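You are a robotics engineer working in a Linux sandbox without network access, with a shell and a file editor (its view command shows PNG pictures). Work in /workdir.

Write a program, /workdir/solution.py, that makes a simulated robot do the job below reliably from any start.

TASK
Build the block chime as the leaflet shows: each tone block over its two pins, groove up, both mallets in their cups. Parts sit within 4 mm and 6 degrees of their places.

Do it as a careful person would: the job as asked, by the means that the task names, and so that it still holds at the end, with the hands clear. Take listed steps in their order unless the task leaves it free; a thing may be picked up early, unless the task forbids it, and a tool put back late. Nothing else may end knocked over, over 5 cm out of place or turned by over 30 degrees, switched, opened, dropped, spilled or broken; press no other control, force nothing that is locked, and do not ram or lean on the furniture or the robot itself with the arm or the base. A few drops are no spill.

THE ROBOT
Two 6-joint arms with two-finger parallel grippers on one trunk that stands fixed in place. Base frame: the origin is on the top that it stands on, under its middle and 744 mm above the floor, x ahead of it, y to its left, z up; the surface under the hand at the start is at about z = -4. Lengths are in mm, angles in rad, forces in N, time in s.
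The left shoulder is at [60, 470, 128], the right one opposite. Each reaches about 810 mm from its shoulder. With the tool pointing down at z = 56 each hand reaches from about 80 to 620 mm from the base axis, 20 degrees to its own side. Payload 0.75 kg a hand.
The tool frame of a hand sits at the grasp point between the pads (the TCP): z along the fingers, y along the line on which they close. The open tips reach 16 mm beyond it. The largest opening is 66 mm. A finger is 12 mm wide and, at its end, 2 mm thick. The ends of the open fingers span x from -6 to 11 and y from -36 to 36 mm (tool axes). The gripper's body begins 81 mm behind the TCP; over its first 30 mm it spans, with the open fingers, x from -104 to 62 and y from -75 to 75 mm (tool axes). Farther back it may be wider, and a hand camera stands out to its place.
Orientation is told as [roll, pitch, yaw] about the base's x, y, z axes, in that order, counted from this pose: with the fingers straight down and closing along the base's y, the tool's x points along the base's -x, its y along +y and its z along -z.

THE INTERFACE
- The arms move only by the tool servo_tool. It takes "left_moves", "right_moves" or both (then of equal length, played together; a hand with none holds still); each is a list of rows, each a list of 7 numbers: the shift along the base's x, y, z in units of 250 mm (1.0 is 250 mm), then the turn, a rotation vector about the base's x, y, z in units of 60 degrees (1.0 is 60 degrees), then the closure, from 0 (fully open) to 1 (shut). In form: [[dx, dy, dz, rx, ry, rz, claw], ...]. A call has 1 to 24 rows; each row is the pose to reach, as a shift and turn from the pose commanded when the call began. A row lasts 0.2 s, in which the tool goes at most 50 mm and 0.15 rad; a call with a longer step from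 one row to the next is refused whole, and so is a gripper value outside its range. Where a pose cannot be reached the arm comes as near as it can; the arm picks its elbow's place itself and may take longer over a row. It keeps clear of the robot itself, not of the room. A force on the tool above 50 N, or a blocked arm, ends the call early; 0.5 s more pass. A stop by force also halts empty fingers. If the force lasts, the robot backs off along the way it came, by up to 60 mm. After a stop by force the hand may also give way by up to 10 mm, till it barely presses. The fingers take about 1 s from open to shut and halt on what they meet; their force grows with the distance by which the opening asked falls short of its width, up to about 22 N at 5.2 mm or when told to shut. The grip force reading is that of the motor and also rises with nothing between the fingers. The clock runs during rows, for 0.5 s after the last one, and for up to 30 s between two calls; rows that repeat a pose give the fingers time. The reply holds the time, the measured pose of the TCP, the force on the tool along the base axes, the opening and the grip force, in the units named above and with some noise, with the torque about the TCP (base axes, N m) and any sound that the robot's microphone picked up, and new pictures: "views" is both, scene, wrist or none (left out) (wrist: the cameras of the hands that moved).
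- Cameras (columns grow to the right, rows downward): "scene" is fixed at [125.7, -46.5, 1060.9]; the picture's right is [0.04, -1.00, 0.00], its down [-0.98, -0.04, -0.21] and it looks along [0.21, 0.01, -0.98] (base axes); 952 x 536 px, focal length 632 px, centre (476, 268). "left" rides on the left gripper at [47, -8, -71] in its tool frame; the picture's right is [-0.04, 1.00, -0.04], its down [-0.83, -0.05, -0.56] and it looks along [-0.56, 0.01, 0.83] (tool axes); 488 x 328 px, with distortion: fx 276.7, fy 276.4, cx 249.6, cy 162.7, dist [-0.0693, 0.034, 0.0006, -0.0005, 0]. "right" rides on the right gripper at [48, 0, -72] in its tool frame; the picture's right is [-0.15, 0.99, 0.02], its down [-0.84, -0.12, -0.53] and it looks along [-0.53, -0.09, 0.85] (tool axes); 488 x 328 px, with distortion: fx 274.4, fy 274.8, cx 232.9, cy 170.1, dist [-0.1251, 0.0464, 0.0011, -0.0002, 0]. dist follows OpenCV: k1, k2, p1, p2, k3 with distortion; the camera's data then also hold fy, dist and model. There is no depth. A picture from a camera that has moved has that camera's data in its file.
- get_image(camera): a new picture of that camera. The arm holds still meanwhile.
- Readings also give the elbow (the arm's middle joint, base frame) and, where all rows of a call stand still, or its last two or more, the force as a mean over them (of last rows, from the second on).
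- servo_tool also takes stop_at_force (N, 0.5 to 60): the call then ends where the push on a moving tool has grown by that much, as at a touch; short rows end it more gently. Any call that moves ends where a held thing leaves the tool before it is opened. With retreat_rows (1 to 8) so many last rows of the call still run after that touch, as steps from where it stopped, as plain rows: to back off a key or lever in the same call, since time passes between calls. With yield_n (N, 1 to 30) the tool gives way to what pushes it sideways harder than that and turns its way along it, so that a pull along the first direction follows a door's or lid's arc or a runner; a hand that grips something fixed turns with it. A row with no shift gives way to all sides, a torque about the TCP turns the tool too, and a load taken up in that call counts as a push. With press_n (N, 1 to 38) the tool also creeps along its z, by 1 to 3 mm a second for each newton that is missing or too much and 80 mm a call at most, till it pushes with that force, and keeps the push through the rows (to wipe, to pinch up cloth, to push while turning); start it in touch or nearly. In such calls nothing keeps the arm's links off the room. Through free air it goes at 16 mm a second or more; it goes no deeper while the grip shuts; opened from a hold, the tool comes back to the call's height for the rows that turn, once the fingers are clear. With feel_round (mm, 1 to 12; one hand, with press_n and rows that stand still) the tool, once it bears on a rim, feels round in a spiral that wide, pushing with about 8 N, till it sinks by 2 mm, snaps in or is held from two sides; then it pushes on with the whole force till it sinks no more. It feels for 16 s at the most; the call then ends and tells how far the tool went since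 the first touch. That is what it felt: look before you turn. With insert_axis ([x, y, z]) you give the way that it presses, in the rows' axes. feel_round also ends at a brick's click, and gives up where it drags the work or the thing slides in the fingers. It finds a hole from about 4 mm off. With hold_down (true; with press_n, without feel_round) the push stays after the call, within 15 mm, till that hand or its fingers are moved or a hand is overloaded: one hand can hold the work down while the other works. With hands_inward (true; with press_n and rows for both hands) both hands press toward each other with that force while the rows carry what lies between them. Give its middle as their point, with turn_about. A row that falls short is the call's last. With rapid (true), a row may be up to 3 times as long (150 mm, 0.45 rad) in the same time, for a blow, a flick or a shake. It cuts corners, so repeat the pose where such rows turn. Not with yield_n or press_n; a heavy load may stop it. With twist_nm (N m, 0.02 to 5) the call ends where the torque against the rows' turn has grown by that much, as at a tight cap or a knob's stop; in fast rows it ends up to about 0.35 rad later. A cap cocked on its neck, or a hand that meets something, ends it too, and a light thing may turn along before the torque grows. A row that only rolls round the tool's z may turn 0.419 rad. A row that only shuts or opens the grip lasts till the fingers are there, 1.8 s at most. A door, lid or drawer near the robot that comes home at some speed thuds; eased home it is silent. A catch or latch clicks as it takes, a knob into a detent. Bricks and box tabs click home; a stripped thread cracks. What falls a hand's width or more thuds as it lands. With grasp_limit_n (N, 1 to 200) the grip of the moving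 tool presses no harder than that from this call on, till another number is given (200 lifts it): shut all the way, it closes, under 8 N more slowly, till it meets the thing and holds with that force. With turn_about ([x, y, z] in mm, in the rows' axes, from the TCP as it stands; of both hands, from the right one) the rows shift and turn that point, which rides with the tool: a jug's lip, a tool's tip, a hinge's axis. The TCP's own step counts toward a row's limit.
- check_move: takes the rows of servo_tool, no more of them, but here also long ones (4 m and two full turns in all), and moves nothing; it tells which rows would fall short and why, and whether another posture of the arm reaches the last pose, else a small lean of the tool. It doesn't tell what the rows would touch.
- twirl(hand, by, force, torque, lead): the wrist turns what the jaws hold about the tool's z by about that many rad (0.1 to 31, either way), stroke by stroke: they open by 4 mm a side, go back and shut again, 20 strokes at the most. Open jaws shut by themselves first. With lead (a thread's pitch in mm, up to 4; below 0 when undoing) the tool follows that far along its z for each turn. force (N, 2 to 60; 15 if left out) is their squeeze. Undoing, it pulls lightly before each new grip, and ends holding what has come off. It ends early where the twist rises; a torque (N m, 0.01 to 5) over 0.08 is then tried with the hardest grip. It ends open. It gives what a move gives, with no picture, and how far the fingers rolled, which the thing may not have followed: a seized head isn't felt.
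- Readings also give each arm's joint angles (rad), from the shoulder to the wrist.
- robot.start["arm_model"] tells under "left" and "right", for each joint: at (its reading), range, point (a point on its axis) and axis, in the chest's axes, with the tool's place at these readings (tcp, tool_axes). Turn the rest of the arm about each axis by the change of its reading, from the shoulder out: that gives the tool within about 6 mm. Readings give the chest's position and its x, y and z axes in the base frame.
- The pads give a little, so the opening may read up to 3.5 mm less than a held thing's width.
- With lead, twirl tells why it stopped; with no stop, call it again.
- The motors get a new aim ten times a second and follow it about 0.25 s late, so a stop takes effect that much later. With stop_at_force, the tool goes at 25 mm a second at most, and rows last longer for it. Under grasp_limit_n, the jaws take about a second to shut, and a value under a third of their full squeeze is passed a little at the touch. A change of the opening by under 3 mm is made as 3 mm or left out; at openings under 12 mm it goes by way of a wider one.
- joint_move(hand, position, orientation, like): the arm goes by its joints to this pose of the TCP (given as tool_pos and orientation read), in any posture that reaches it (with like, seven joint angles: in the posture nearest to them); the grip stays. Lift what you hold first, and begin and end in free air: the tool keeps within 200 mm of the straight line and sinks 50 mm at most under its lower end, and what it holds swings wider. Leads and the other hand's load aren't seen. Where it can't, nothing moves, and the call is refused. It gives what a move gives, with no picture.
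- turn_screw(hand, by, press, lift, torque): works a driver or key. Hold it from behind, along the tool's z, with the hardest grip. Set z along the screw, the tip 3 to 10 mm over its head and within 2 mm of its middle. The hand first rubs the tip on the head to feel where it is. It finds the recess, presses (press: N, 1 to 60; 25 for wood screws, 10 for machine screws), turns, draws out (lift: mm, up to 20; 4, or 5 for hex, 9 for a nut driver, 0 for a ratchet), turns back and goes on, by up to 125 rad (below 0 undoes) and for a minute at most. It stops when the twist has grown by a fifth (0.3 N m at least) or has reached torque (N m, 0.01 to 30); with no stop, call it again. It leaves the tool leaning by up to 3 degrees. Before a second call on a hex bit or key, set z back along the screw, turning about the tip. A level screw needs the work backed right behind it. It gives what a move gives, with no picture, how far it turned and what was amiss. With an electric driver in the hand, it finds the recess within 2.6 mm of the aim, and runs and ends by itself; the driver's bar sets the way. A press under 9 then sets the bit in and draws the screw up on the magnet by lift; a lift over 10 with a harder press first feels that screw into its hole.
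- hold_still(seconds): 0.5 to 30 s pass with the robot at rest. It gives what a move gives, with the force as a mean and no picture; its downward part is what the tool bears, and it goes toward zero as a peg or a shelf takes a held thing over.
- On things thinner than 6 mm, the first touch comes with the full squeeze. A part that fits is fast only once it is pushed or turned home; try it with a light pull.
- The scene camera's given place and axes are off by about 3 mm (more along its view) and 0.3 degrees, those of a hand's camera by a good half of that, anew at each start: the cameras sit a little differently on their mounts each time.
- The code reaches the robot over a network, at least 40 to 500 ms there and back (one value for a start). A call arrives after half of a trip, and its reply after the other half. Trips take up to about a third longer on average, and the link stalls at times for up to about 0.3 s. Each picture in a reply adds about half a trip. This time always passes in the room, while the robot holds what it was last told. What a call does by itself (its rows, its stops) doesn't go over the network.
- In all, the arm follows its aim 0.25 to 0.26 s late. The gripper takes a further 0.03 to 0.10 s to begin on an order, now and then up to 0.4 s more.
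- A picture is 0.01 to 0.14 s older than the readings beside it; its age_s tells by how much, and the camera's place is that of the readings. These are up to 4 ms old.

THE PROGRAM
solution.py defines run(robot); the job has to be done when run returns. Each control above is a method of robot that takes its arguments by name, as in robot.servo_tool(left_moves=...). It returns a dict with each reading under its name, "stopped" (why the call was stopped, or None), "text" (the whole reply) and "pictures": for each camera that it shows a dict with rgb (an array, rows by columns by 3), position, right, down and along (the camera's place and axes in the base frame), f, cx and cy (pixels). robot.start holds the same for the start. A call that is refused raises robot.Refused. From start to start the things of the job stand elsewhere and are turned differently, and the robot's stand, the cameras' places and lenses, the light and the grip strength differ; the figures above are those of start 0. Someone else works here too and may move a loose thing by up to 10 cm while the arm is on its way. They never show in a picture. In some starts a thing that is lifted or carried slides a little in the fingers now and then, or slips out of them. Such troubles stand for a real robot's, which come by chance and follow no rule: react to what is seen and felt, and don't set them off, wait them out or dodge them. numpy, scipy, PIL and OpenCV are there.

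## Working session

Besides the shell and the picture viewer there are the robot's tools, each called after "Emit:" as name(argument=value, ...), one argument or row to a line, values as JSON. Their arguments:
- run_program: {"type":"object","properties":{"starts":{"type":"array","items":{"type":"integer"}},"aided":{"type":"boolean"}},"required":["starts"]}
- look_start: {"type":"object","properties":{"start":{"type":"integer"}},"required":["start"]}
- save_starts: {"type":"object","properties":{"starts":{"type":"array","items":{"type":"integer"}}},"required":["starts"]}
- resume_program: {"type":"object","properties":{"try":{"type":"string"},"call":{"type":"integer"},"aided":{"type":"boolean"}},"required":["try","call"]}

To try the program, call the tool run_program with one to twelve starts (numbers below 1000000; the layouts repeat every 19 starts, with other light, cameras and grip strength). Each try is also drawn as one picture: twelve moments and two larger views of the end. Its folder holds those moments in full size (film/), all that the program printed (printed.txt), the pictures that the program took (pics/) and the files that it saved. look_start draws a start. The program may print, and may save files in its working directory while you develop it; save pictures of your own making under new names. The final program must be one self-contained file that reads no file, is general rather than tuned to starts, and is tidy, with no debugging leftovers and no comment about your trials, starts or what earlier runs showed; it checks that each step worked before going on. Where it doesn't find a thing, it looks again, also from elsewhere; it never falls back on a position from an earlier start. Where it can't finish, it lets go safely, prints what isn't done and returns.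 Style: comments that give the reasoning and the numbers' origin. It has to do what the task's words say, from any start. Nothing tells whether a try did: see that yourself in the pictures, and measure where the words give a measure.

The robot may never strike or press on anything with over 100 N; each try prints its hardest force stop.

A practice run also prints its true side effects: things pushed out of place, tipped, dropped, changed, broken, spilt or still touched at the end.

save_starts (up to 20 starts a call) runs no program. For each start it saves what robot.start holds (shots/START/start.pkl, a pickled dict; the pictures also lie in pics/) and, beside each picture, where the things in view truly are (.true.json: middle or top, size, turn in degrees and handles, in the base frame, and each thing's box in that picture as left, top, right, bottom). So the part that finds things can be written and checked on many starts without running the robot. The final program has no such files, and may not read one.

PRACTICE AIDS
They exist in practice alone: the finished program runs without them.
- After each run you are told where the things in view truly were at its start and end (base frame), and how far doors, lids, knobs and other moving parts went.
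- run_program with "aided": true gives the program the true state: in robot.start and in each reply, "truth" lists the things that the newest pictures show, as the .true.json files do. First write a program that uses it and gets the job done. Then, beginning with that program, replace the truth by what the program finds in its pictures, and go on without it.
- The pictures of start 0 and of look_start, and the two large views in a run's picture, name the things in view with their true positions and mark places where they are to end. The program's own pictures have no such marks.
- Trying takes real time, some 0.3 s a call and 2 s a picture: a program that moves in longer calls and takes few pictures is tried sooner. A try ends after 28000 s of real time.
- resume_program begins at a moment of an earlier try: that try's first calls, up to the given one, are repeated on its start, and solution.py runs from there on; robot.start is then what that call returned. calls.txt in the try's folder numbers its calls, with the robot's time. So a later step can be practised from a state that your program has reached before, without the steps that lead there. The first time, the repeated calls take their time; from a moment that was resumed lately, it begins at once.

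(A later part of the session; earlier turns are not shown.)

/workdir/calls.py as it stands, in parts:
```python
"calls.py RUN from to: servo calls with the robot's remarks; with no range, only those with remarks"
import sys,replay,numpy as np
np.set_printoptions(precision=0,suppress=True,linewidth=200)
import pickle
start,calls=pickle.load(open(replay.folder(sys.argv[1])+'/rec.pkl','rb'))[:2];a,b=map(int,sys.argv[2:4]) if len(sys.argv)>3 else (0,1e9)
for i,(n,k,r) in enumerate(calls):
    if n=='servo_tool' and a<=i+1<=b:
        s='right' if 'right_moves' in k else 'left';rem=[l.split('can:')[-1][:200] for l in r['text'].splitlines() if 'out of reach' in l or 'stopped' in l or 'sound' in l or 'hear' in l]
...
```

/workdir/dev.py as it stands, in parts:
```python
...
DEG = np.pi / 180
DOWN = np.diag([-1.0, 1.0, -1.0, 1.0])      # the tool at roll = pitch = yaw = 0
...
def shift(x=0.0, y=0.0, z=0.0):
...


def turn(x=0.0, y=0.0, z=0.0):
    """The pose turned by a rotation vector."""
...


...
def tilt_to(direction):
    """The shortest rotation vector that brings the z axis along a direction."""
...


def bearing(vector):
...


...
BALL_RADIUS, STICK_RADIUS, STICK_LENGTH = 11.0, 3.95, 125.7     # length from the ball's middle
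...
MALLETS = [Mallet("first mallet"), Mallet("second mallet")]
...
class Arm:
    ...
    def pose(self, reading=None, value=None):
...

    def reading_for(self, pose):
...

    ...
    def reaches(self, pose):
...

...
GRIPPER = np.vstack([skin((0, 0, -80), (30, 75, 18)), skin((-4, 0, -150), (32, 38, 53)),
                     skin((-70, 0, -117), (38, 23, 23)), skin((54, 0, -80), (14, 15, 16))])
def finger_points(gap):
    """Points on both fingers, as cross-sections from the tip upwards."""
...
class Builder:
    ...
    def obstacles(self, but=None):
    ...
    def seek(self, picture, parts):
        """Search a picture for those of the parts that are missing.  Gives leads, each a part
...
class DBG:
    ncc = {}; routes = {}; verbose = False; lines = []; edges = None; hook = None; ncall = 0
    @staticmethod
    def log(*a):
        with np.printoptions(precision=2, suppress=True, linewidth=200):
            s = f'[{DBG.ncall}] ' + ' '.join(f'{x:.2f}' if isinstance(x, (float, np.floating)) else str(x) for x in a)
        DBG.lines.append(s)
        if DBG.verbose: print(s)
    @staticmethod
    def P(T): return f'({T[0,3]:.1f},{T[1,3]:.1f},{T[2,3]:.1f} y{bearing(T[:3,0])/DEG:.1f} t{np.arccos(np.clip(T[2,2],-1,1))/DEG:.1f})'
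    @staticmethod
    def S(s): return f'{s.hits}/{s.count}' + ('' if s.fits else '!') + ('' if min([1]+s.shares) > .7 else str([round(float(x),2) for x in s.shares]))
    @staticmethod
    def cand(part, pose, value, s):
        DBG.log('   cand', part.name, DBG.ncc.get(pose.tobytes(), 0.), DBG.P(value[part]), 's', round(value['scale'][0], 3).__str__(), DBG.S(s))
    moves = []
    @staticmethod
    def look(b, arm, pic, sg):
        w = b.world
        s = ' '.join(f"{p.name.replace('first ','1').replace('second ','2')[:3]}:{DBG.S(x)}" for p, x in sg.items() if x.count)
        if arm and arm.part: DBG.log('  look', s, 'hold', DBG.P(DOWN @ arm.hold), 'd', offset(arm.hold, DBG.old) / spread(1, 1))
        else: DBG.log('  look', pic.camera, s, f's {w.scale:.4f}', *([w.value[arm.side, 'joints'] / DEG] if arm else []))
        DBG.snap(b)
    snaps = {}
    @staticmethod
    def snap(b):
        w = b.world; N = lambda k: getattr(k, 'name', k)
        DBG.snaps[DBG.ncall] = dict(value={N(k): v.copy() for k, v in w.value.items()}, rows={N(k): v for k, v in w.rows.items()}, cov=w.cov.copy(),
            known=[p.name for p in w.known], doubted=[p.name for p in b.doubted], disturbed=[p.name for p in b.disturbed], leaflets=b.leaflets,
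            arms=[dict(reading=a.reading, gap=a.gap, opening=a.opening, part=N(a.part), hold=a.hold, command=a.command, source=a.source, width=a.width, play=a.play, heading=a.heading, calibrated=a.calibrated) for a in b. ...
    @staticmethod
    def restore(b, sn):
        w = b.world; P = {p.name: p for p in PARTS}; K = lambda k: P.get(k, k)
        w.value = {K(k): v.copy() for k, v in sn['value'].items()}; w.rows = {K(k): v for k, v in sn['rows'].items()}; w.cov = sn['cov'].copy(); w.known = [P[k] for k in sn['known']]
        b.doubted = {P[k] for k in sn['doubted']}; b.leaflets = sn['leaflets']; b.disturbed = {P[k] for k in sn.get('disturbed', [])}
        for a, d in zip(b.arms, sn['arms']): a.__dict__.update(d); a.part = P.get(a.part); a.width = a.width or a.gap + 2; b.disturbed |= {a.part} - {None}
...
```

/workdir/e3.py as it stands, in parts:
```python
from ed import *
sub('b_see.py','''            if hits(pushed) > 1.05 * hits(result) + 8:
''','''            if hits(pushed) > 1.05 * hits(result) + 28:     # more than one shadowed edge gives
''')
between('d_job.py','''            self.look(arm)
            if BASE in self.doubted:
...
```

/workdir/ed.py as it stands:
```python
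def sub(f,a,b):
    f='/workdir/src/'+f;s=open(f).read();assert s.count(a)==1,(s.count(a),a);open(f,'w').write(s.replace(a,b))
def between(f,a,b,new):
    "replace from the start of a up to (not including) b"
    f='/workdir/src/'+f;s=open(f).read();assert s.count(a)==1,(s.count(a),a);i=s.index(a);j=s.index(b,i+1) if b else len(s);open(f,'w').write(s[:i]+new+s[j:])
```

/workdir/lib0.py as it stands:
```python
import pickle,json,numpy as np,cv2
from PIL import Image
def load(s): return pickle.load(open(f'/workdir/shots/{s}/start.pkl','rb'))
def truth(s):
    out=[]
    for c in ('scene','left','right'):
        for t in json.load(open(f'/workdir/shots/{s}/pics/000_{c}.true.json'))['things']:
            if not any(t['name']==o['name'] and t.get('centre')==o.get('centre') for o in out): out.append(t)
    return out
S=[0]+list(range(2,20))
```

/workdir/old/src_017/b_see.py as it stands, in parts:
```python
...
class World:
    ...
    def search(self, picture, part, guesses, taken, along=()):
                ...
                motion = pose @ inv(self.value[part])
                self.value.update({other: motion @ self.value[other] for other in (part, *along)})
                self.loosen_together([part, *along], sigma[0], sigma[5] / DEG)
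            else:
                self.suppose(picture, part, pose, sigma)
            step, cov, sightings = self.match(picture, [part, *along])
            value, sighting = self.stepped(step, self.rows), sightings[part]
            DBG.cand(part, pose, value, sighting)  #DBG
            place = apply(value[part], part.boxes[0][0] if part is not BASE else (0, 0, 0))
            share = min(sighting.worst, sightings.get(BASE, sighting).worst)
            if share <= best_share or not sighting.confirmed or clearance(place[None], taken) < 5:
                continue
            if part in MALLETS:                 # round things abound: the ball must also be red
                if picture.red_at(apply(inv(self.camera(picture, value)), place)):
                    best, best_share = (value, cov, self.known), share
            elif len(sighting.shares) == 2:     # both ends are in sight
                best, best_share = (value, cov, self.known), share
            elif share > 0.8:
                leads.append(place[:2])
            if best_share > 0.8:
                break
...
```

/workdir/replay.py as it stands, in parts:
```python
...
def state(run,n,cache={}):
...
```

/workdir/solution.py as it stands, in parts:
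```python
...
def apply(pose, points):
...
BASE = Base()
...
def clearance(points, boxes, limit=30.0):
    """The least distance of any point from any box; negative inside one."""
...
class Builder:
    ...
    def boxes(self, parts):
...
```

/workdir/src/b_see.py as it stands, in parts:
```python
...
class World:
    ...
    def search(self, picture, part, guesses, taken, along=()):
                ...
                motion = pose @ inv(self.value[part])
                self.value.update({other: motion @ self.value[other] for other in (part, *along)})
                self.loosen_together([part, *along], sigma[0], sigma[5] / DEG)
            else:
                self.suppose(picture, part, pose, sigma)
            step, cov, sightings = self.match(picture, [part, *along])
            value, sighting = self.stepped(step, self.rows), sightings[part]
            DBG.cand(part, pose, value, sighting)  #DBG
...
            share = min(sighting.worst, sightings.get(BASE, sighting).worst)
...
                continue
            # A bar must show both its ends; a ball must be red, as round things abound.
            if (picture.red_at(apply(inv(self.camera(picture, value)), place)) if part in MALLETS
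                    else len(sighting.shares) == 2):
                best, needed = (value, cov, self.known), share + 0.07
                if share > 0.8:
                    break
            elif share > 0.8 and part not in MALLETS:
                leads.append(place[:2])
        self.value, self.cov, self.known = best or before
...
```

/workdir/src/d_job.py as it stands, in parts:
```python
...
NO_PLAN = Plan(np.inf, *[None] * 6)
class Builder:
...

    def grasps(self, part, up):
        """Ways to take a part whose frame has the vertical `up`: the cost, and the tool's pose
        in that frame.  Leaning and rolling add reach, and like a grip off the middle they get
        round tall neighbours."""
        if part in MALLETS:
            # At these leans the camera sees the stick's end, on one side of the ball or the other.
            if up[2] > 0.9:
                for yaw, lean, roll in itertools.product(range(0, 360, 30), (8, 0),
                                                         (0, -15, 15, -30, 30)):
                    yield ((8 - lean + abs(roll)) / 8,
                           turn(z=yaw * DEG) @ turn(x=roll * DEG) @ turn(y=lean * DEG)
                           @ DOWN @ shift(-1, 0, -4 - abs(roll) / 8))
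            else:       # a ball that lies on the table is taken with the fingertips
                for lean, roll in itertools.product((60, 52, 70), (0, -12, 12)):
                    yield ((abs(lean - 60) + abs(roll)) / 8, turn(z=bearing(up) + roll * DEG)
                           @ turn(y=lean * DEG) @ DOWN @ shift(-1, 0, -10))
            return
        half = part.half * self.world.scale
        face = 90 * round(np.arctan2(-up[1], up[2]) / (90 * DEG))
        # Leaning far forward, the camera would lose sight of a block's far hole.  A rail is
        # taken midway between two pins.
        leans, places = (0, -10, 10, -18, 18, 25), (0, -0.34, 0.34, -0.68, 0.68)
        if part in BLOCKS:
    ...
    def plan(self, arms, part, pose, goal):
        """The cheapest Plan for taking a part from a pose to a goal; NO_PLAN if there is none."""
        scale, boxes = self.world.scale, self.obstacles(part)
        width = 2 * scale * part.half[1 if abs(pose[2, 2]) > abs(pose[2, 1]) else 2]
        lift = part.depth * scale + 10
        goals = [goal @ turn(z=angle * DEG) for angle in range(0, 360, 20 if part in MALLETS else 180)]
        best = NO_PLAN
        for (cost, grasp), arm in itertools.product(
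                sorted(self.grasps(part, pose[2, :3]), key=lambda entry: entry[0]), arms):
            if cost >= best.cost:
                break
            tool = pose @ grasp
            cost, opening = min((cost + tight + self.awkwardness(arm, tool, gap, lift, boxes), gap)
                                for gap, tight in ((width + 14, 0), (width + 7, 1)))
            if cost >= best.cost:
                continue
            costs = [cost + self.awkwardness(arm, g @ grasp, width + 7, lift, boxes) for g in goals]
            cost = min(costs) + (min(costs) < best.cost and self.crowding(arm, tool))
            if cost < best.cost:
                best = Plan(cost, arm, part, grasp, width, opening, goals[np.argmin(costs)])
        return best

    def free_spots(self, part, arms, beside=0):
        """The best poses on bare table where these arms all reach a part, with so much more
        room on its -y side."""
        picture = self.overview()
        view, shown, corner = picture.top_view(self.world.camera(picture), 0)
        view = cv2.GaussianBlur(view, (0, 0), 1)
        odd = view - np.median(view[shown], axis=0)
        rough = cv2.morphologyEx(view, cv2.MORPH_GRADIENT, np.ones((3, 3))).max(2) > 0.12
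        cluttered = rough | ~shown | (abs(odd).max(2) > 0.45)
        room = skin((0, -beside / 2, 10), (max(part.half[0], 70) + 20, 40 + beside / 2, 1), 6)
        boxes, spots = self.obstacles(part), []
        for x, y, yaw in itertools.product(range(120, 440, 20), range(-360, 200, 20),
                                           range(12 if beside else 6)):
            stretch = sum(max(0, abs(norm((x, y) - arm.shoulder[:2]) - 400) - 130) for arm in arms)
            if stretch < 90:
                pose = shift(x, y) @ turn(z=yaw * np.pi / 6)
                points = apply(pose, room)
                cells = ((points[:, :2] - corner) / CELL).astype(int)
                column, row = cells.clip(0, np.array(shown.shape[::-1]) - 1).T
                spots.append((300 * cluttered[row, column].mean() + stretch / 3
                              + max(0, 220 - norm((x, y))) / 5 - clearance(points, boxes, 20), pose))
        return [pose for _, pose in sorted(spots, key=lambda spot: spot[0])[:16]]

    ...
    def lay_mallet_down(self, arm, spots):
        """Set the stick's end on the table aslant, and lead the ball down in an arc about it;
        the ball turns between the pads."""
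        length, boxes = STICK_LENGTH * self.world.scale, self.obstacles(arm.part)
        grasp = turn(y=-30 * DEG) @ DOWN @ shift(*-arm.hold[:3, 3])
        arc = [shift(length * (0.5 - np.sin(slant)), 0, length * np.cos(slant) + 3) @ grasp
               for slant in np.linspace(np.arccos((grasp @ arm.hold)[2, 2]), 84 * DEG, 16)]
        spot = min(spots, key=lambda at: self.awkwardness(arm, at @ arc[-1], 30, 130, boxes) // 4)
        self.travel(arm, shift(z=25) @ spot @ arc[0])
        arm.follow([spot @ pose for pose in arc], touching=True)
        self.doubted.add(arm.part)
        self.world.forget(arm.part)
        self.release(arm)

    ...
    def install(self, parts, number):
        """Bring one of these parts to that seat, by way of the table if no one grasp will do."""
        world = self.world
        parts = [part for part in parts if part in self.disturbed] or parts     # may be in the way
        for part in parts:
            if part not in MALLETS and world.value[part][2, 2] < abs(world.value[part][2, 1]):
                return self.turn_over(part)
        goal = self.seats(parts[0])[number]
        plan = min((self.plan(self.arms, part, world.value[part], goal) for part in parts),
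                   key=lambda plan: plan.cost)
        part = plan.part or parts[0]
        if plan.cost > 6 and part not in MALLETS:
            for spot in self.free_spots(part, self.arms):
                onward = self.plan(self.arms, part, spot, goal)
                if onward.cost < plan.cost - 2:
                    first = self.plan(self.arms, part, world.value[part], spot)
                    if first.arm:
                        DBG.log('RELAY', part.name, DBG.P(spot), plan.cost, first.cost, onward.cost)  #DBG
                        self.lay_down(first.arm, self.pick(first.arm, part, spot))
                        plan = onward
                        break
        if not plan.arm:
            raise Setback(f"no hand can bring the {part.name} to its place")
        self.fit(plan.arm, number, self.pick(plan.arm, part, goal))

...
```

View /workdir/v/m1.png

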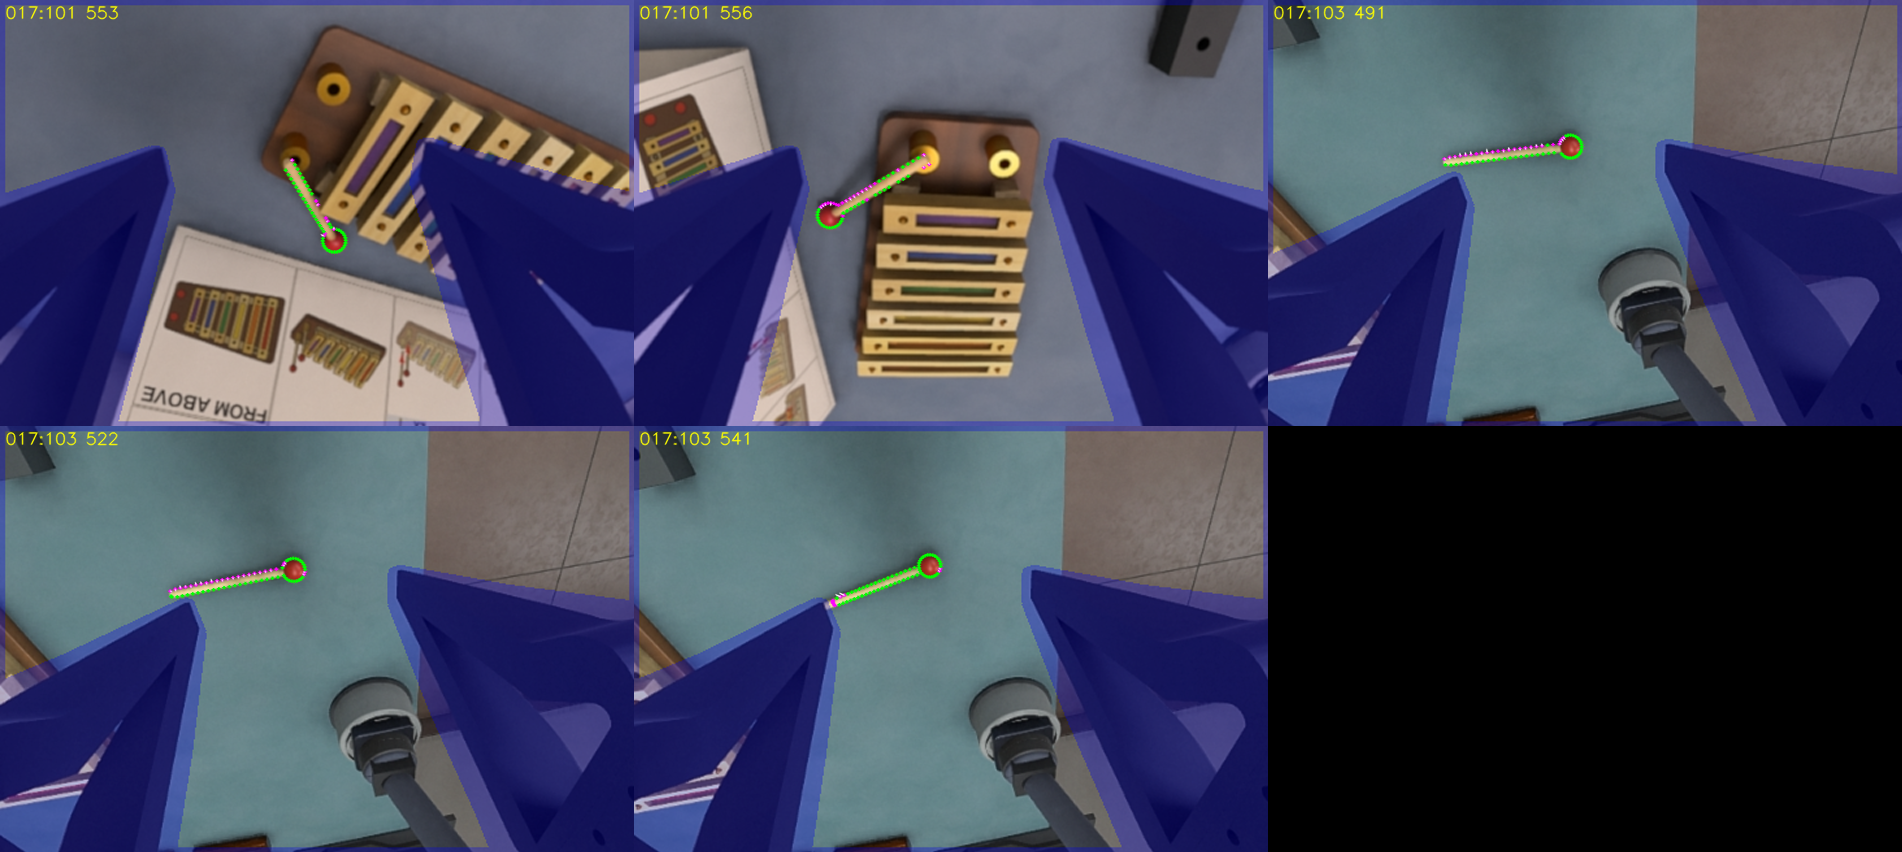

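```bash
cd /workdir && export OMP_NUM_THREADS=1 && python - <<'E'
from ed import *
sub('b_see.py', '''            place = apply(value[part], part.boxes[0][0] if part is not BASE else (0, 0, 0))
            share = min(sighting.worst, sightings.get(BASE, sighting).worst)
            if share < needed or not sighting.confirmed or clearance(place[None], taken) < 5:
                continue
''', '''            place = apply(value[part], np.multiply(part.boxes[0][0], (0, 0, 1)))    # its middle
            buried = min(place[2], clearance(place[None], taken)) < 5
            share = min(sighting.worst, sightings.get(BASE, sighting).worst)
            if buried or share < needed or not sighting.confirmed:
                continue
''')
E
python build.py dev; python t_seek.py 017:103 2ma 541 2>&1 | cut -c1-170 | tail -3; python calls.py 017:103 486 503 | cut -c1-120; python build.py resume 017:103 491; ls -la solution.py
```

```text
017:103 541 second mallet ('(66.1,-219.9,10.3 y-77.2 t86.4)', '39/62') [[66.0, -220.0]] 23 3s
486 r 17 [ -46.    1. -111.] [  61. -192.   22.] gap 17.0 [1.96, 0.12, 0.0, 2.33, -0.67, 1.0, 2.33]
487 r 2 [0. 0. 0.] [  61. -193.   21.] gap 25.0 [1.96, 0.12, 0.0, 2.33, -0.67, 1.0, 2.34]
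488 r 5 [-1.  4. 56.] [  62. -194.   71.] gap 25.0 [1.96, -0.01, 0.0, 2.28, -0.63, 1.15, 2.22]
490 r 23 [ 10. -88. 141.] [  71. -278.  212.] gap 66.0 [1.58, -0.55, 0.0, 2.13, -0.06, 1.57, 0.0]
497 r 24 [ -67.   91. -167.] [   6. -190.   49.] gap 66.0 [2.11, 0.14, 0.0, 2.17, -0.54, 1.21, 2.39]
500 r 4 [ 54. -10.   2.] [  57. -198.   49.] gap 35.0 [1.94, 0.01, 0.0, 2.31, -0.58, 1.05, 2.28]
502 r 2 [  0.  -1. -17.] [  57. -197.   36.] gap 35.0 [1.94, 0.04, 0.0, 2.33, -0.6, 1.0, 2.3]
503 r 2 [ -1.   1. -13.] [  57. -197.   24.] gap 35.0 [1.94, 0.08, 0.0, 2.34, -0.62, 0.97, 2.33]
-rw-r--r-- 1 agent agent 199136 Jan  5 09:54 solution.py
```

Emit:
resume_program(
  try="017_start103",
  call=491,
  aided=true,
)

```text
start 103: the program ran to its end; ended at 738 s after 78 calls; force stops 0; side effects: none; picture: runs/018_start103/film.png
truly, at the start (base frame, mm): chime base middle [400.0, -119.0, 17.0], turned -89.0 degrees; pinned rail middle [103.0, -235.0, 16.0], turned 104.0 degrees; pinned rail middle [232.0, -88.0, 16.0], turned -106.0 degrees; red grooved tone block middle [353.0, -321.0, 4.0], turned 0.0 degrees; orange grooved tone block middle [240.0, 83.0, 4.0], turned 173.0 degrees; yellow grooved tone block middle [401.0, -505.0, 4.0], turned 58.0 degrees; green grooved tone block middle [393.0, 86.0, 4.0], turned 2.0 degrees; blue grooved tone block middle [363.0, -398.0, 4.0], turned -179.0 degrees; purple grooved tone block middle [545.0, 181.0, 4.0], turned -92.0 degrees; mallet middle [248.0, -346.0, 65.0], turned -90.0 degrees; mallet middle [245.0, -408.0, 65.0], turned -90.0 degrees; slim dark foil packet middle [266.0, 292.0, 7.0], turned 0.0 degrees; slim copper foil packet middle [436.0, 292.0, 7.0], turned 0.0 degrees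; leaflet middle [611.0, -195.0, 131.0], turned -91.0 degrees; slim silver foil packet middle [266.0, 372.0, 7.0], turned 0.0 degrees; slim copper foil packet middle [436.0, 372.0, 7.0], turned 0.0 degrees
truly, at the end (base frame, mm): chime base middle [400.0, -119.0, 17.0], turned -89.0 degrees; pinned rail middle [348.0, -105.0, 31.0], turned 98.0 degrees; pinned rail middle [451.0, -104.0, 31.0], turned -96.0 degrees; red grooved tone block middle [398.0, -12.0, 39.0], turned 1.0 degrees; orange grooved tone block middle [399.0, -49.0, 39.0], turned -180.0 degrees; yellow grooved tone block middle [399.0, -87.0, 39.0], turned 0.0 degrees; green grooved tone block middle [400.0, -124.0, 39.0], turned -179.0 degrees; blue grooved tone block middle [401.0, -161.0, 39.0], turned -180.0 degrees; purple grooved tone block middle [402.0, -200.0, 39.0], turned -180.0 degrees; mallet middle [430.0, -243.0, 75.0], turned 94.0 degrees; mallet middle [374.0, -241.0, 75.0], turned -90.0 degrees; short divider middle [276.0, -658.0, 17.0], turned -90.0 degrees; short divider middle [312.0, -658.0, 17.0], turned -90.0 degrees; short divider middle [241.0, -658.0, 17.0], turned -90.0 degrees; long divider middle [347.0, -658.0, 17.0], turned -90.0 degrees; long divider middle [383.0, -658.0, 17.0], turned -90.0 degrees
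The chime is built.
[569] END calls 569 pics 17 real s 98.80 cpu 9.23
```

```bash
cd /workdir && export OMP_NUM_THREADS=1 && W=170 ./lg 018:103 491 570 'cand|move' | head -70; python build.py resume 017:101 553
```

```text
[492] travel right (60.8,-280.9,215.0 y89.8 t0.0) room 18.00 ends 30.00 30.00 1 215.00
[494] look right bas:14/14 2ra:0/1!
[494] PICK second mallet right (57.3,-205.7,10.3 y-91.2 t85.6) cost 2.01 grasp (0.0,9.7,2.5 y89.9 t70.0) open 34.65
[495] travel right (5.6,-204.5,60.2 y-1.2 t15.6) room 18.00 ends 30.00 30.00 1 60.19
[497] look right bas:62/70 1ra:1/5! 2ra:6/12 ora:23/23 yel:61/82![1.0, 0.38] gre:75/77 blu:60/71![0.38] pur:79/88 2ma:60/73
[498] travel right (55.0,-204.5,51.5 y-1.7 t16.3) room 15.89 ends 30.00 27.89 1 51.47
[500] look right bas:43/51 1ra:2/3 2ra:1/3! blu:62/72![0.38] pur:79/88 2ma:65/74
[504] gap 19.00 20.65
[506] travel right (414.1,-257.0,192.3 y-130.8 t69.8) room 17.61 ends 30.00 29.61 3 195.16
[509] look bas:55/60 1ra:1/2 red:99/99 ora:96/96 yel:76/76 gre:2/2 blu:1/1 pur:16/16 2ma:47/51 hold (-0.2,0.4,-11.5 y-90.1 t70.6) d [-1.11 1.15 1.77 0.15 -0.77 0.41]
[509] feet [-14.74 -9.69 25.17]
[510] travel right (422.2,-246.0,177.9 y-129.6 t70.6) room 1.60 ends 24.61 13.60 1 177.85
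[512] look bas:42/58[0.58] 1ra:3/4 red:101/101 ora:99/99 yel:69/69 blu:1/1 pur:17/17 2ma:51/57 hold (0.1,0.3,-12.1 y-90.0 t70.6) d [-0.29 -0.12 0.55 -0.02 -0.06 -0.08]
[512] feet [-1.07 0.97 13. ]
[515] probe F [-0.8 0.3 1.3]
[516] look bas:32/45[0.67] 1ra:1/3! red:98/98 ora:101/101 yel:103/103 gre:29/29 pur:13/13 2ma:42/46 hold (0.1,0.3,-12.2 y-90.0 t71.7) d [ 0.01 0.06 0.12 -0. -1.01 -0.01]
[516] feet [-1.11 -1.82 -6.48]
[522] travel right (435.2,-231.2,196.7 y-129.9 t0.0) room 18.00 ends 30.00 30.00 1 196.70
[524] look right bas:61/67 1ra:8/12[0.53] 2ra:17/28 yel:5/5 gre:45/45 blu:67/67 pur:90/90 1ma:14/28 2ma:28/28
[525] travel right (467.3,-192.8,196.7 y-129.9 t0.0) room 18.00 ends 30.00 30.00 1 196.70
[527] look right bas:64/92 1ra:18/21 2ra:17/20 ora:6/6 yel:72/72 gre:92/92 blu:80/80 pur:89/89 1ma:9/12 2ma:28/28
[527] PLACED second mallet (425.3,-241.8,131.7 y140.1 t0.1) [-4.57 -4.6 -1.66] True
[527] PICK first mallet right (243.1,-405.8,122.9 y0.2 t0.0) cost 0.05 grasp (1.3,0.8,3.8 y30.0 t8.0) open 34.65
[528] travel right (201.3,-430.2,166.7 y30.2 t8.0) room 18.00 ends 30.00 30.00 3 200.00
[531] look right bas:84/98 1ra:0/5![0.23] 2ra:3/5[0.69] gre:6/6 blu:38/38 pur:79/79 1ma:28/28
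[532] travel right (245.2,-404.2,158.4 y30.2 t8.0) room 10.45 ends 30.00 22.45 1 158.37
[534] look right bas:34/49 1ra:1/1 pur:4/4 1ma:28/28
[538] gap 17.30 20.65
[540] travel right (387.0,-231.2,194.0 y30.0 t7.9) room 11.26 ends 30.00 23.26 3 197.10
[542] look bas:80/85 2ra:15/15 red:37/37 ora:41/41 yel:50/50 gre:40/40 blu:44/44 pur:55/55 1ma:51/52 hold (0.2,0.1,-4.1 y-30.4 t9.5) d [-0.16 -0.04 -0.03 1.04 -1.46 0.15]
[542] feet [16.48 6.12 23.91]
[543] travel right (373.9,-238.8,178.0 y30.2 t9.5) room 1.59 ends 21.29 13.59 1 177.98
[545] look bas:103/113 2ra:14/14 red:24/24 ora:27/27 yel:35/35 gre:27/27 blu:28/28 pur:37/37 1ma:49/50 hold (-0.5,0.3,-2.9 y-30.4 t9.6) d [ 0.68 0.2 -1.23 0.12 -0.11 0.02
[545] feet [ 1.56 -1.47 14.83]
[548] probe F [-0.2 0. 2.4]
[549] look bas:94/106 2ra:13/14 red:19/19 ora:22/22 yel:31/31 gre:31/31 blu:24/24 pur:42/43 1ma:37/41 hold (-0.1,0.4,-3.5 y-30.4 t9.4) d [-0.35 0.08 0.56 0.12 0.21 0.03]
[549] feet [ 0.35 -1.26 -6.05]
[555] travel right (356.4,-249.2,197.7 y30.0 t9.4) room 18.00 ends 30.00 30.00 1 197.74
[557] look right bas:67/77 1ra:12/16 2ra:13/15 yel:10/11 gre:35/35 blu:65/65 pur:84/85 1ma:21/25 2ma:28/28
[558] travel right (313.1,-274.2,197.7 y30.0 t9.4) room 18.00 ends 30.00 30.00 1 197.74
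[560] look right bas:51/71 1ra:1/6! 2ra:1/11![0.2] ora:8/8 yel:26/26 gre:53/53 blu:68/68 pur:69/69 1ma:18/22 2ma:28/28
[560] PLACED first mallet (372.9,-235.6,132.9 y-0.2 t0.1) [-0.43 3.13 -0.08] True
[561] travel right (319.3,-124.3,215.0 y6.2 t0.0) room 18.00 ends 30.00 30.00 3 215.00
[563] look right bas:85/91 1ra:21/25 2ra:21/31 red:29/30 ora:72/72 yel:76/76 gre:86/86 blu:70/70 pur:76/76 1ma:12/12
[564] travel right (393.8,-195.4,215.0 y86.4 t0.0) room 18.00 ends 30.00 30.00 1 215.00
[566] look right bas:25/33 1ra:12/17![0.41] 2ra:12/15 red:97/97 ora:95/95 yel:83/83 gre:77/77 blu:88/88 pur:99/99 1ma:12/12 2ma:25/25
[567] travel right (280.0,-680.0,280.0 y-40.1 t0.0) room 18.00 ends 30.00 30.00 3 280.00
[569] END calls 569 pics 17 real s 98.80 cpu 9.23
```

Emit:
resume_program(
  try="017_start101",
  call=553,
  aided=true,
)

```text
start 101: the program ran to its end; ended at 720 s after 16 calls; force stops 0; side effects: none; picture: runs/019_start101/film.png
truly, at the start (base frame, mm): chime base middle [424.0, -135.0, 13.0], turned -89.0 degrees; pinned rail middle [267.0, -124.0, 12.0], turned -75.0 degrees; pinned rail middle [140.0, -162.0, 12.0], turned -86.0 degrees; red grooved tone block middle [355.0, -386.0, 0.0], turned -104.0 degrees; orange grooved tone block middle [405.0, 145.0, 0.0], turned -147.0 degrees; yellow grooved tone block middle [501.0, -512.0, 0.0], turned 165.0 degrees; green grooved tone block middle [258.0, 74.0, 0.0], turned 49.0 degrees; blue grooved tone block middle [508.0, -384.0, 0.0], turned -72.0 degrees; purple grooved tone block middle [576.0, 202.0, 0.0], turned 34.0 degrees; mallet middle [283.0, -346.0, 60.0], turned -85.0 degrees; mallet middle [285.0, -407.0, 60.0], turned -86.0 degrees; slim dark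 foil packet middle [252.0, 292.0, 2.0], turned 4.0 degrees; slim copper foil packet middle [421.0, 306.0, 2.0], turned 4.0 degrees; slim silver foil packet middle [245.0, 372.0, 2.0], turned 4.0 degrees; slim copper foil packet middle [415.0, 386.0, 2.0], turned 4.0 degrees; leaflet middle [653.0, -86.0, 130.0], turned -85.0 degrees
truly, at the end (base frame, mm): chime base middle [424.0, -136.0, 13.0], turned -89.0 degrees; pinned rail middle [373.0, -121.0, 27.0], turned -82.0 degrees; pinned rail middle [475.0, -121.0, 27.0], turned -97.0 degrees; red grooved tone block middle [423.0, -29.0, 35.0], turned 0.0 degrees; orange grooved tone block middle [422.0, -66.0, 35.0], turned -180.0 degrees; yellow grooved tone block middle [423.0, -103.0, 35.0], turned -180.0 degrees; green grooved tone block middle [423.0, -140.0, 35.0], turned 0.0 degrees; blue grooved tone block middle [425.0, -178.0, 35.0], turned 0.0 degrees; purple grooved tone block middle [425.0, -213.0, 35.0], turned -179.0 degrees; mallet middle [491.0, -219.0, 20.0], turned -145.0 degrees; mallet middle [285.0, -407.0, 60.0], turned -86.0 degrees; short divider middle [304.0, -656.0, 12.0], turned -86.0 degrees; short divider middle [337.0, -654.0, 12.0], turned -86.0 degrees; short divider middle [371.0, -651.0, 12.0], turned -86.0 degrees; press beam middle [272.0, 550.0, 4.0], turned -86.0 degrees; press base middle [386.0, 559.0, 91.0], turned -86.0 degrees
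Not done: first mallet, second mallet.  Last trouble: no hand can bring the first mallet to its place.
[569] END calls 569 pics 1 real s 11.29 cpu 1.77
```

```bash
cd /workdir && export OMP_NUM_THREADS=1 && python - <<'E'
from ed import *
sub('d_job.py', '''    def grasps(self, part, up):
        """Ways to take a part whose frame has the vertical `up`: the cost, and the tool's pose
        in that frame.  Leaning and rolling add reach, and like a grip off the middle they get
        round tall neighbours."""
''', '''    def grasps(self, part, up, to_stand):
        """Ways to take a part whose frame has the vertical `up`: the cost, and the tool's pose
        in that frame.  Leaning and rolling add reach, and like a grip off the middle they get
        round tall neighbours."""
''')
sub('d_job.py', '''            # At these leans the camera sees the stick's end, on one side of the ball or the other.
''', '''            # To stand it in a cup, the camera must see the stick's end.  It does at leans of
            # 0 to 8 degrees on one side of the ball, and of 52 to 70 on the other.
''')
sub('d_job.py', '''                for lean, roll in itertools.product((60, 52, 70), (0, -12, 12)):
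''', '''                leans = (60, 52, 70) if to_stand else (60, 75, 90, 105, 120, 135)
                for lean, roll in itertools.product(leans, (0, -12, 12, -24, 24)):
''')
sub('d_job.py', '''        best = NO_PLAN
        for (cost, grasp), arm in itertools.product(
                sorted(self.grasps(part, pose[2, :3]), key=lambda entry: entry[0]), arms):
''', '''        grasps = sorted(self.grasps(part, pose[2, :3], goal[2, 2] > 0.9), key=lambda way: way[0])
        best = NO_PLAN
        for (cost, grasp), arm in itertools.product(grasps, arms):
''')
sub('d_job.py', '''                                           range(12 if beside else 6)):''', '''                                           range(12 if beside or part in MALLETS else 6)):''')
sub('d_job.py', '''        arc = [shift(length * (0.5 - np.sin(slant)), 0, length * np.cos(slant) + 3) @ grasp
               for slant in np.linspace(np.arccos((grasp @ arm.hold)[2, 2]), 84 * DEG, 16)]
''', '''        slants = np.linspace(min(np.arccos((grasp @ arm.hold)[2, 2]), 84 * DEG), 84 * DEG, 16)
        arc = [shift(length * (0.5 - np.sin(slant)), 0, length * np.cos(slant) + 3) @ grasp
               for slant in slants]
''')
sub('d_job.py', '''        if plan.cost > 6 and part not in MALLETS:
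            for spot in self.free_spots(part, self.arms):
                onward''', '''        if plan.cost > (25 if part in MALLETS else 6):
            for spot in self.free_spots(part, self.arms):
                if part in MALLETS:
                    spot = spot @ shift(STICK_LENGTH / 2, 0, BALL_RADIUS + 1) @ turn(y=90 * DEG)
                onward''')
E
python build.py resume 017:101 553
```

```text
(no output)
```

Emit:
resume_program(
  try="017_start101",
  call=553,
  aided=true,
)

```text
start 101: the program ran to its end; ended at 746 s after 151 calls; force stops 0; side effects: none; picture: runs/020_start101/film.png
truly, at the start (base frame, mm): chime base middle [424.0, -135.0, 13.0], turned -89.0 degrees; pinned rail middle [267.0, -124.0, 12.0], turned -75.0 degrees; pinned rail middle [140.0, -162.0, 12.0], turned -86.0 degrees; red grooved tone block middle [355.0, -386.0, 0.0], turned -104.0 degrees; orange grooved tone block middle [405.0, 145.0, 0.0], turned -147.0 degrees; yellow grooved tone block middle [501.0, -512.0, 0.0], turned 165.0 degrees; green grooved tone block middle [258.0, 74.0, 0.0], turned 49.0 degrees; blue grooved tone block middle [508.0, -384.0, 0.0], turned -72.0 degrees; purple grooved tone block middle [576.0, 202.0, 0.0], turned 34.0 degrees; mallet middle [283.0, -346.0, 60.0], turned -85.0 degrees; mallet middle [285.0, -407.0, 60.0], turned -86.0 degrees; slim dark foil packet middle [252.0, 292.0, 2.0], turned 4.0 degrees; slim copper foil packet middle [421.0, 306.0, 2.0], turned 4.0 degrees; slim silver foil packet middle [245.0, 372.0, 2.0], turned 4.0 degrees; slim copper foil packet middle [415.0, 386.0, 2.0], turned 4.0 degrees; leaflet middle [653.0, -86.0, 130.0], turned -85.0 degrees
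truly, at the end (base frame, mm): chime base middle [424.0, -136.0, 13.0], turned -89.0 degrees; pinned rail middle [373.0, -121.0, 27.0], turned -82.0 degrees; pinned rail middle [475.0, -121.0, 27.0], turned -97.0 degrees; red grooved tone block middle [423.0, -29.0, 35.0], turned 0.0 degrees; orange grooved tone block middle [422.0, -66.0, 35.0], turned -180.0 degrees; yellow grooved tone block middle [423.0, -103.0, 35.0], turned -180.0 degrees; green grooved tone block middle [423.0, -140.0, 35.0], turned 0.0 degrees; blue grooved tone block middle [425.0, -178.0, 35.0], turned 0.0 degrees; purple grooved tone block middle [425.0, -213.0, 35.0], turned -179.0 degrees; mallet middle [491.0, -219.0, 20.0], turned -145.0 degrees; mallet middle [285.0, -407.0, 60.0], turned -86.0 degrees; short divider middle [304.0, -656.0, 12.0], turned -86.0 degrees; short divider middle [337.0, -654.0, 12.0], turned -86.0 degrees; short divider middle [371.0, -651.0, 12.0], turned -86.0 degrees; press beam middle [272.0, 550.0, 4.0], turned -86.0 degrees; press base middle [386.0, 559.0, 91.0], turned -86.0 degrees
Not done: first mallet, second mallet.  Last trouble: no hand can bring the first mallet to its place.
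[704] END calls 704 pics 6 real s 47.96 cpu 13.61
```

```bash
cd /workdir && export OMP_NUM_THREADS=1 && W=250 ./lg 020:101 553 600 'cand|move' | head -12; cat t_plan.py | head -30; cat replay.py | head -30
```

```text
[554] travel right (391.9,-293.1,215.0 y28.1 t0.0) room 18.00 ends 30.00 30.00 1 215.00
[556] look right bas:124/148 1ra:7/8 2ra:6/9 red:2/2 ora:11/11 yel:15/15 gre:35/35 blu:58/58 pur:94/94 1ma:0/28!
[557] travel right (280.0,-680.0,280.0 y-40.1 t0.0) room 18.00 ends 30.00 30.00 3 280.00
[586] SETBACK no hand can bring the first mallet to its place
import sys,time
from dev import *
from lib0 import load,truth,S
from t_find import tname
class R:
    Refused=KeyError
    def check_move(s,**k): return dict(text='')
def setup(s):
    r=R();r.start=load(s);b=Builder(r);w=b.world;tr=truth(s)
    for k in (s+19,s-19):
        try: tr+=[t for t in truth(k) if not any(t['name']==u['name'] and norm(np.subtract(t['centre'][:2],u['centre'][:2]))<20 for u in tr)]
        except Exception: pass
    sc=[t for t in tr if t['name']=='chime base'][0]['size'][0]/299.3;w.value['scale'][0]=sc
    for p in PARTS:
        ts=[t for t in tr if t['name']==tname(p)]
        if not ts: print('no',p.name);continue
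        t=ts[0];tr.remove(t);lie,sg=shift(z=130.7*sc*(p in MALLETS)),spread(1,1);w.set(p,shift(*t['centre'][:2])@turn(z=t['yaw']*DEG)@lie,sg);w.known.append(p)
    for t in tr:
        if t['name']=='leaflet':
            W=t['size'][0];half=np.array([.39*W,W/2+5,40]);b.leaflets.append((shift(*t['centre'][:2])@turn(z=(t['yaw']+90)*DEG)@shift(-t['size'][1]/2)@turn(y=-55*DEG)@shift(half[0],0,-40),half))
    return b
if __name__=='__main__':
  for s in [int(a) for a in sys.argv[1:]] or S:
   for flip in (0,1):
    b=setup(s);w=b.world;out=[];t0=time.time()
    if flip: w.value[BASE]=w.value[BASE]@turn(z=np.pi)
    while b.open_places():
        parts,n=b.open_places()[0];goal=b.seats(parts[0])[n]
        plan,p=min([(b.plan(b.arms,p,w.value[p],goal),p) for p in parts],key=lambda e:e[0][0])
        f=lambda pl:f"{pl[1].side[0]}{pl[0]:.0f}" if pl.arm else 'X'
"""replay.py RUN calls... : replays a try with the program version that ran it (or dev.py with NEW=1) and draws overlays"""
import sys,os,pickle,glob,importlib.util,numpy as np,cv2
from viz import overlay;from mont import mont
def folder(run): return sorted(glob.glob('/workdir/runs/'+(run.replace(':','_start') if ':' in run else run+'*')))[-1]
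def loadrec(run):
    start,calls,moves=pickle.load(open(folder(run)+'/rec.pkl','rb'))[:3]
    for n,k,r in calls:
        if isinstance(r,dict) and r.get('pictures'):
            for p in r['pictures'].values(): p['rgb']=cv2.imdecode(p['rgb'],1)
    return start,calls,moves
def state(run,n,cache={}):
    "the builder as it stood just after the look at call n, and that picture"
    import dev
    if run not in cache: cache[run]=loadrec(run),pickle.load(open(folder(run)+'/rec.pkl','rb'))[3]
    (start,calls,_),snaps=cache[run];sn=snaps[n]
    class R:
        Refused=KeyError
        def check_move(s,**k): return dict(text='')
    r=R();r.start=start;b=dev.Builder(r);w=b.world;dev.DBG.restore(b,sn)
    cam=calls[n-1][1]['camera'];pic=dev.Picture(cam,calls[n-1][2]['pictures'][cam])
    if cam!='scene': pic.mask_fingers(w.value[cam,'mount'],w.arms[cam].gap)
    return b,pic
if __name__=='__main__':
    import dev
    ims=[];tags=[]
    for a in sys.argv[1:]:
        if ':' in a: run=a;continue
        b,pic=state(run,int(a));dev.DBG.edges=None
        if b.world.known and not os.environ.get('RAW'): b.world.match(pic,list(b.world.known))
        k=float(os.environ.get('K',1.3));ims.append(overlay(pic,dev.DBG.edges,k*(1 if pic.camera!='scene' else .512)));tags.append(run+' '+a)
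```

```bash
cd /workdir && export OMP_NUM_THREADS=1 && cat > t4.py <<'E'
import replay,dev
from dev import *
b,pic=replay.state('020:101',556);w=b.world;p=MALLETS[0];b.seek(pic,[p])
print(DBG.P(w.value[p]), [ (DBG.P(q@shift(-h[0],0,h[2])),h) for q,h in b.leaflets])
pose=w.value[p];boxes=b.obstacles(p);arm=b.arms[0]
for c,g in b.grasps(p,pose[2,:3],False):
    t=pose@g
    fingers, gripper = apply(t, finger_points(30)), apply(t, GRIPPER)
    print(round(c,1),DBG.P(t@DOWN),arm.reaches(t),arm.reaches(shift(z=37)@t),np.round(arm.reading_for(t),2),round(clearance(gripper,b.leaflets)),round(clearance(gripper,boxes)),round(clearance(np.vstack(fingers[4:]),boxes)))
E
python build.py dev; python t4.py
```

```text
(533.0,-181.6,10.2 y139.1 t109.5) [('(544.0,-84.0,0.0 y6.0 t55.0)', array([173.16, 227.  ,  40.  ])), ('(496.0,548.0,0.0 y3.0 t55.0)', array([148.2, 195. ,  40. ]))]
0.0 (537.6,-176.3,17.4 y-131.1 t49.5) False False [ 0.6   1.56  0.   -0.26  2.48  2.74] -40 -40 -35
1.5 (536.1,-175.1,17.2 y-140.1 t50.8) False False [ 0.66  1.56  0.   -0.45  2.43  2.74] -38 -38 -26
1.5 (539.0,-177.6,17.2 y-122.0 t50.8) False False [ 0.55  1.56  0.   -0.05  2.53  2.76] -40 -40 -39
3.0 (534.6,-174.1,16.7 y-148.1 t54.6) False False [ 0.71  1.58  0.   -0.64  2.38  2.75] -38 -38 -16
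3.0 (540.3,-179.0,16.7 y-114.0 t54.6) False False [0.5  1.58 0.   0.16 2.57 2.8 ] -40 -40 -38
1.9 (536.2,-177.9,19.0 y-131.1 t34.5) False False [ 0.59  1.5   0.   -0.16  2.28  2.79] -33 -33 -20
3.4 (534.6,-176.6,18.8 y-134.8 t36.5) False False [ 0.65  1.51  0.   -0.36  2.23  2.78] -23 -23 -9
3.4 (537.7,-179.3,18.8 y-127.3 t36.5) False False [0.53 1.51 0.   0.04 2.33 2.81] -38 -38 -30
4.9 (533.0,-175.5,18.2 y-138.3 t41.8) False False [ 0.71  1.52  0.   -0.55  2.18  2.78] -17 -17 -5
4.9 (539.1,-180.8,18.2 y-123.9 t41.8) False False [0.47 1.53 0.   0.25 2.38 2.85] -40 -40 -40
3.8 (534.6,-179.8,19.9 y-131.1 t19.5) False False [ 0.57  1.46  0.   -0.08  2.08  2.81] -16 -16 -4
5.2 (533.0,-178.5,19.7 y-131.1 t22.8) False False [ 0.64  1.46  0.   -0.28  2.02  2.79] -2 -2 3
5.2 (536.1,-181.2,19.7 y-131.1 t22.8) False False [0.5  1.46 0.   0.12 2.13 2.83] -29 -29 -16
6.8 (531.4,-177.3,19.1 y-131.1 t30.6) False False [ 0.7   1.35  0.25 -0.46  1.85  2.85] 7 -7 -4
6.8 (537.5,-182.7,19.1 y-131.1 t30.6) False False [0.44 1.49 0.   0.32 2.17 2.87] -40 -40 -27
5.6 (532.9,-181.7,20.2 y-131.1 t4.5) True True [ 0.54  1.12  0.62 -0.    1.54  2.81] 0 0 3
7.1 (531.4,-180.5,20.0 y-128.0 t12.3) True True [ 0.62  1.06  0.75 -0.2   1.43  2.87] 15 9 -4
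7.1 (534.3,-183.1,20.0 y-134.2 t12.3) True True [0.47 1.2  0.48 0.18 1.67 2.8 ] -13 -13 -1
8.6 (529.8,-179.4,19.5 y-125.0 t23.3) False True [ 0.69  1.02  0.87 -0.41  1.33  2.96] 30 -6 -5
8.6 (535.6,-184.5,19.5 y-137.2 t23.3) True False [0.41 1.31 0.31 0.37 1.81 2.83] -26 -26 -12
7.5 (531.2,-183.7,19.8 y-131.1 t10.5) True True [0.51 0.9  1.05 0.09 1.09 2.75] 16 16 -3
9.0 (529.9,-182.6,19.7 y-125.0 t15.1) True True [ 0.58  0.86  1.13 -0.14  0.99  2.84] 30 9 -6
9.0 (532.4,-184.8,19.7 y-137.1 t15.1) True True [0.44 0.95 0.97 0.29 1.2  2.7 ] 2 2 3
10.5 (528.5,-181.7,19.2 y-119.2 t24.1) False True [ 0.65  0.84  1.21 -0.4   0.91  2.98] 30 -4 -8
10.5 (533.6,-186.0,19.2 y-142.9 t24.1) True True [0.38 1.01 0.89 0.46 1.31 2.68] -11 -11 2
9.4 (529.6,-185.5,18.8 y-131.1 t25.5) True True [0.48 0.77 1.35 0.29 0.69 2.56] 29 8 -1
10.9 (528.6,-184.7,18.6 y-121.8 t27.4) True True [0.54 0.75 1.41 0.   0.58 2.7 ] 30 -4 -5
10.9 (530.6,-186.4,18.6 y-140.4 t27.4) True True [0.42 0.81 1.29 0.5  0.81 2.49] 15 13 -1
12.4 (527.6,-183.9,18.3 y-113.0 t32.3) False True [ 0.6   0.73  1.47 -0.39  0.5   2.96] 30 -8 -7
12.4 (531.5,-187.3,18.3 y-149.1 t32.3) True True [0.36 0.86 1.24 0.68 0.93 2.47] 4 4 1
```

```bash
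cd /workdir && export OMP_NUM_THREADS=1 && python - <<'E'
from ed import *
between('d_job.py', '''        if part in MALLETS:
            # To stand it''', '''        half = part.half * self.world.scale
        face =''', '''        if part in MALLETS:
            yield from self.ball_grasps(up, to_stand)
            return
''')
print(open('src/d_job.py').read().split('def grasps')[1][:700])
E
cat ed.py
```

```text
(self, part, up, to_stand):
        """Ways to take a part whose frame has the vertical `up`: the cost, and the tool's pose
        in that frame.  Leaning and rolling add reach, and like a grip off the middle they get
        round tall neighbours."""
        if part in MALLETS:
            yield from self.ball_grasps(up, to_stand)
            return
        half = part.half * self.world.scale
        face = 90 * round(np.arctan2(-up[1], up[2]) / (90 * DEG))
        # Leaning far forward, the camera would lose sight of a block's far hole.  A rail is
        # taken midway between two pins.
        leans, places = (0, -10, 10, -18, 18, 25), (0, -0.34, 0.34, -0.68, 0.68)
        if part in BL
def sub(f,a,b):
    f='/workdir/src/'+f;s=open(f).read();assert s.count(a)==1,(s.count(a),a);open(f,'w').write(s.replace(a,b))
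def between(f,a,b,new):
    "replace from the start of a up to (not including) b"
    f='/workdir/src/'+f;s=open(f).read();assert s.count(a)==1,(s.count(a),a);i=s.index(a);j=s.index(b,i+1) if b else len(s);open(f,'w').write(s[:i]+new+s[j:])
```

```bash
cd /workdir && export OMP_NUM_THREADS=1 && python - <<'E'
from ed import *
between('d_job.py', '''    def grasps(self, part, up, to_stand):''', '''        half = part.half * self.world.scale
        face =''', '''    @staticmethod
    def ball_grasps(up, to_stand):
        """Ways to take a mallet whose frame has the vertical `up`: the cost, and the tool's
        pose in that frame.  To stand it in a cup, the camera must see the stick's end, as it
        does at leans of 0 to 8 degrees on one side of the ball and 52 to 70 on the other."""
        by_the_tips = DOWN @ shift(-1, 0, -10)      # for a ball that lies on the table
        if up[2] > 0.9:
            for yaw, lean, roll in itertools.product(range(0, 360, 30), (8, 0),
                                                     (0, -15, 15, -30, 30)):
                yield ((8 - lean + abs(roll)) / 8,
                       turn(z=yaw * DEG) @ turn(x=roll * DEG) @ turn(y=lean * DEG)
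                       @ DOWN @ shift(-1, 0, -4 - abs(roll) / 8))
        elif to_stand:
            for lean, roll in itertools.product((60, 52, 70), (0, -12, 12)):
                yield ((abs(lean - 60) + abs(roll)) / 8,
                       turn(z=bearing(up) + roll * DEG) @ turn(y=lean * DEG) @ by_the_tips)
        else:
            for yaw, lean in itertools.product(range(0, 360, 15), (0, -15, 15, -30, 30)):
                grasp = turn(*tilt_to(up)) @ turn(z=yaw * DEG) @ turn(y=lean * DEG) @ by_the_tips
                if abs(grasp[2, 1]) < 0.65:     # the stick must pass between the fingers
                    yield 10 * abs(grasp[2, 1]) + abs(lean) / 8, grasp

    def bar_grasps(self, part, up):
        """The same for a rail or block.  Leaning and rolling add reach, and like a grip off
        the middle they get round tall neighbours."""
''')
sub('d_job.py', '''        grasps = sorted(self.grasps(part, pose[2, :3], goal[2, 2] > 0.9), key=lambda way: way[0])
        best = NO_PLAN
        for (cost, grasp), arm in itertools.product(grasps, arms):
''', '''        grasps = (self.ball_grasps(pose[2, :3], goal[2, 2] > 0.9) if part in MALLETS
                  else self.bar_grasps(part, pose[2, :3]))
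        best = NO_PLAN
        for (cost, grasp), arm in itertools.product(sorted(grasps, key=lambda way: way[0]), arms):
''')
E
python build.py resume 017:101 553
```

```text
(no output)
```

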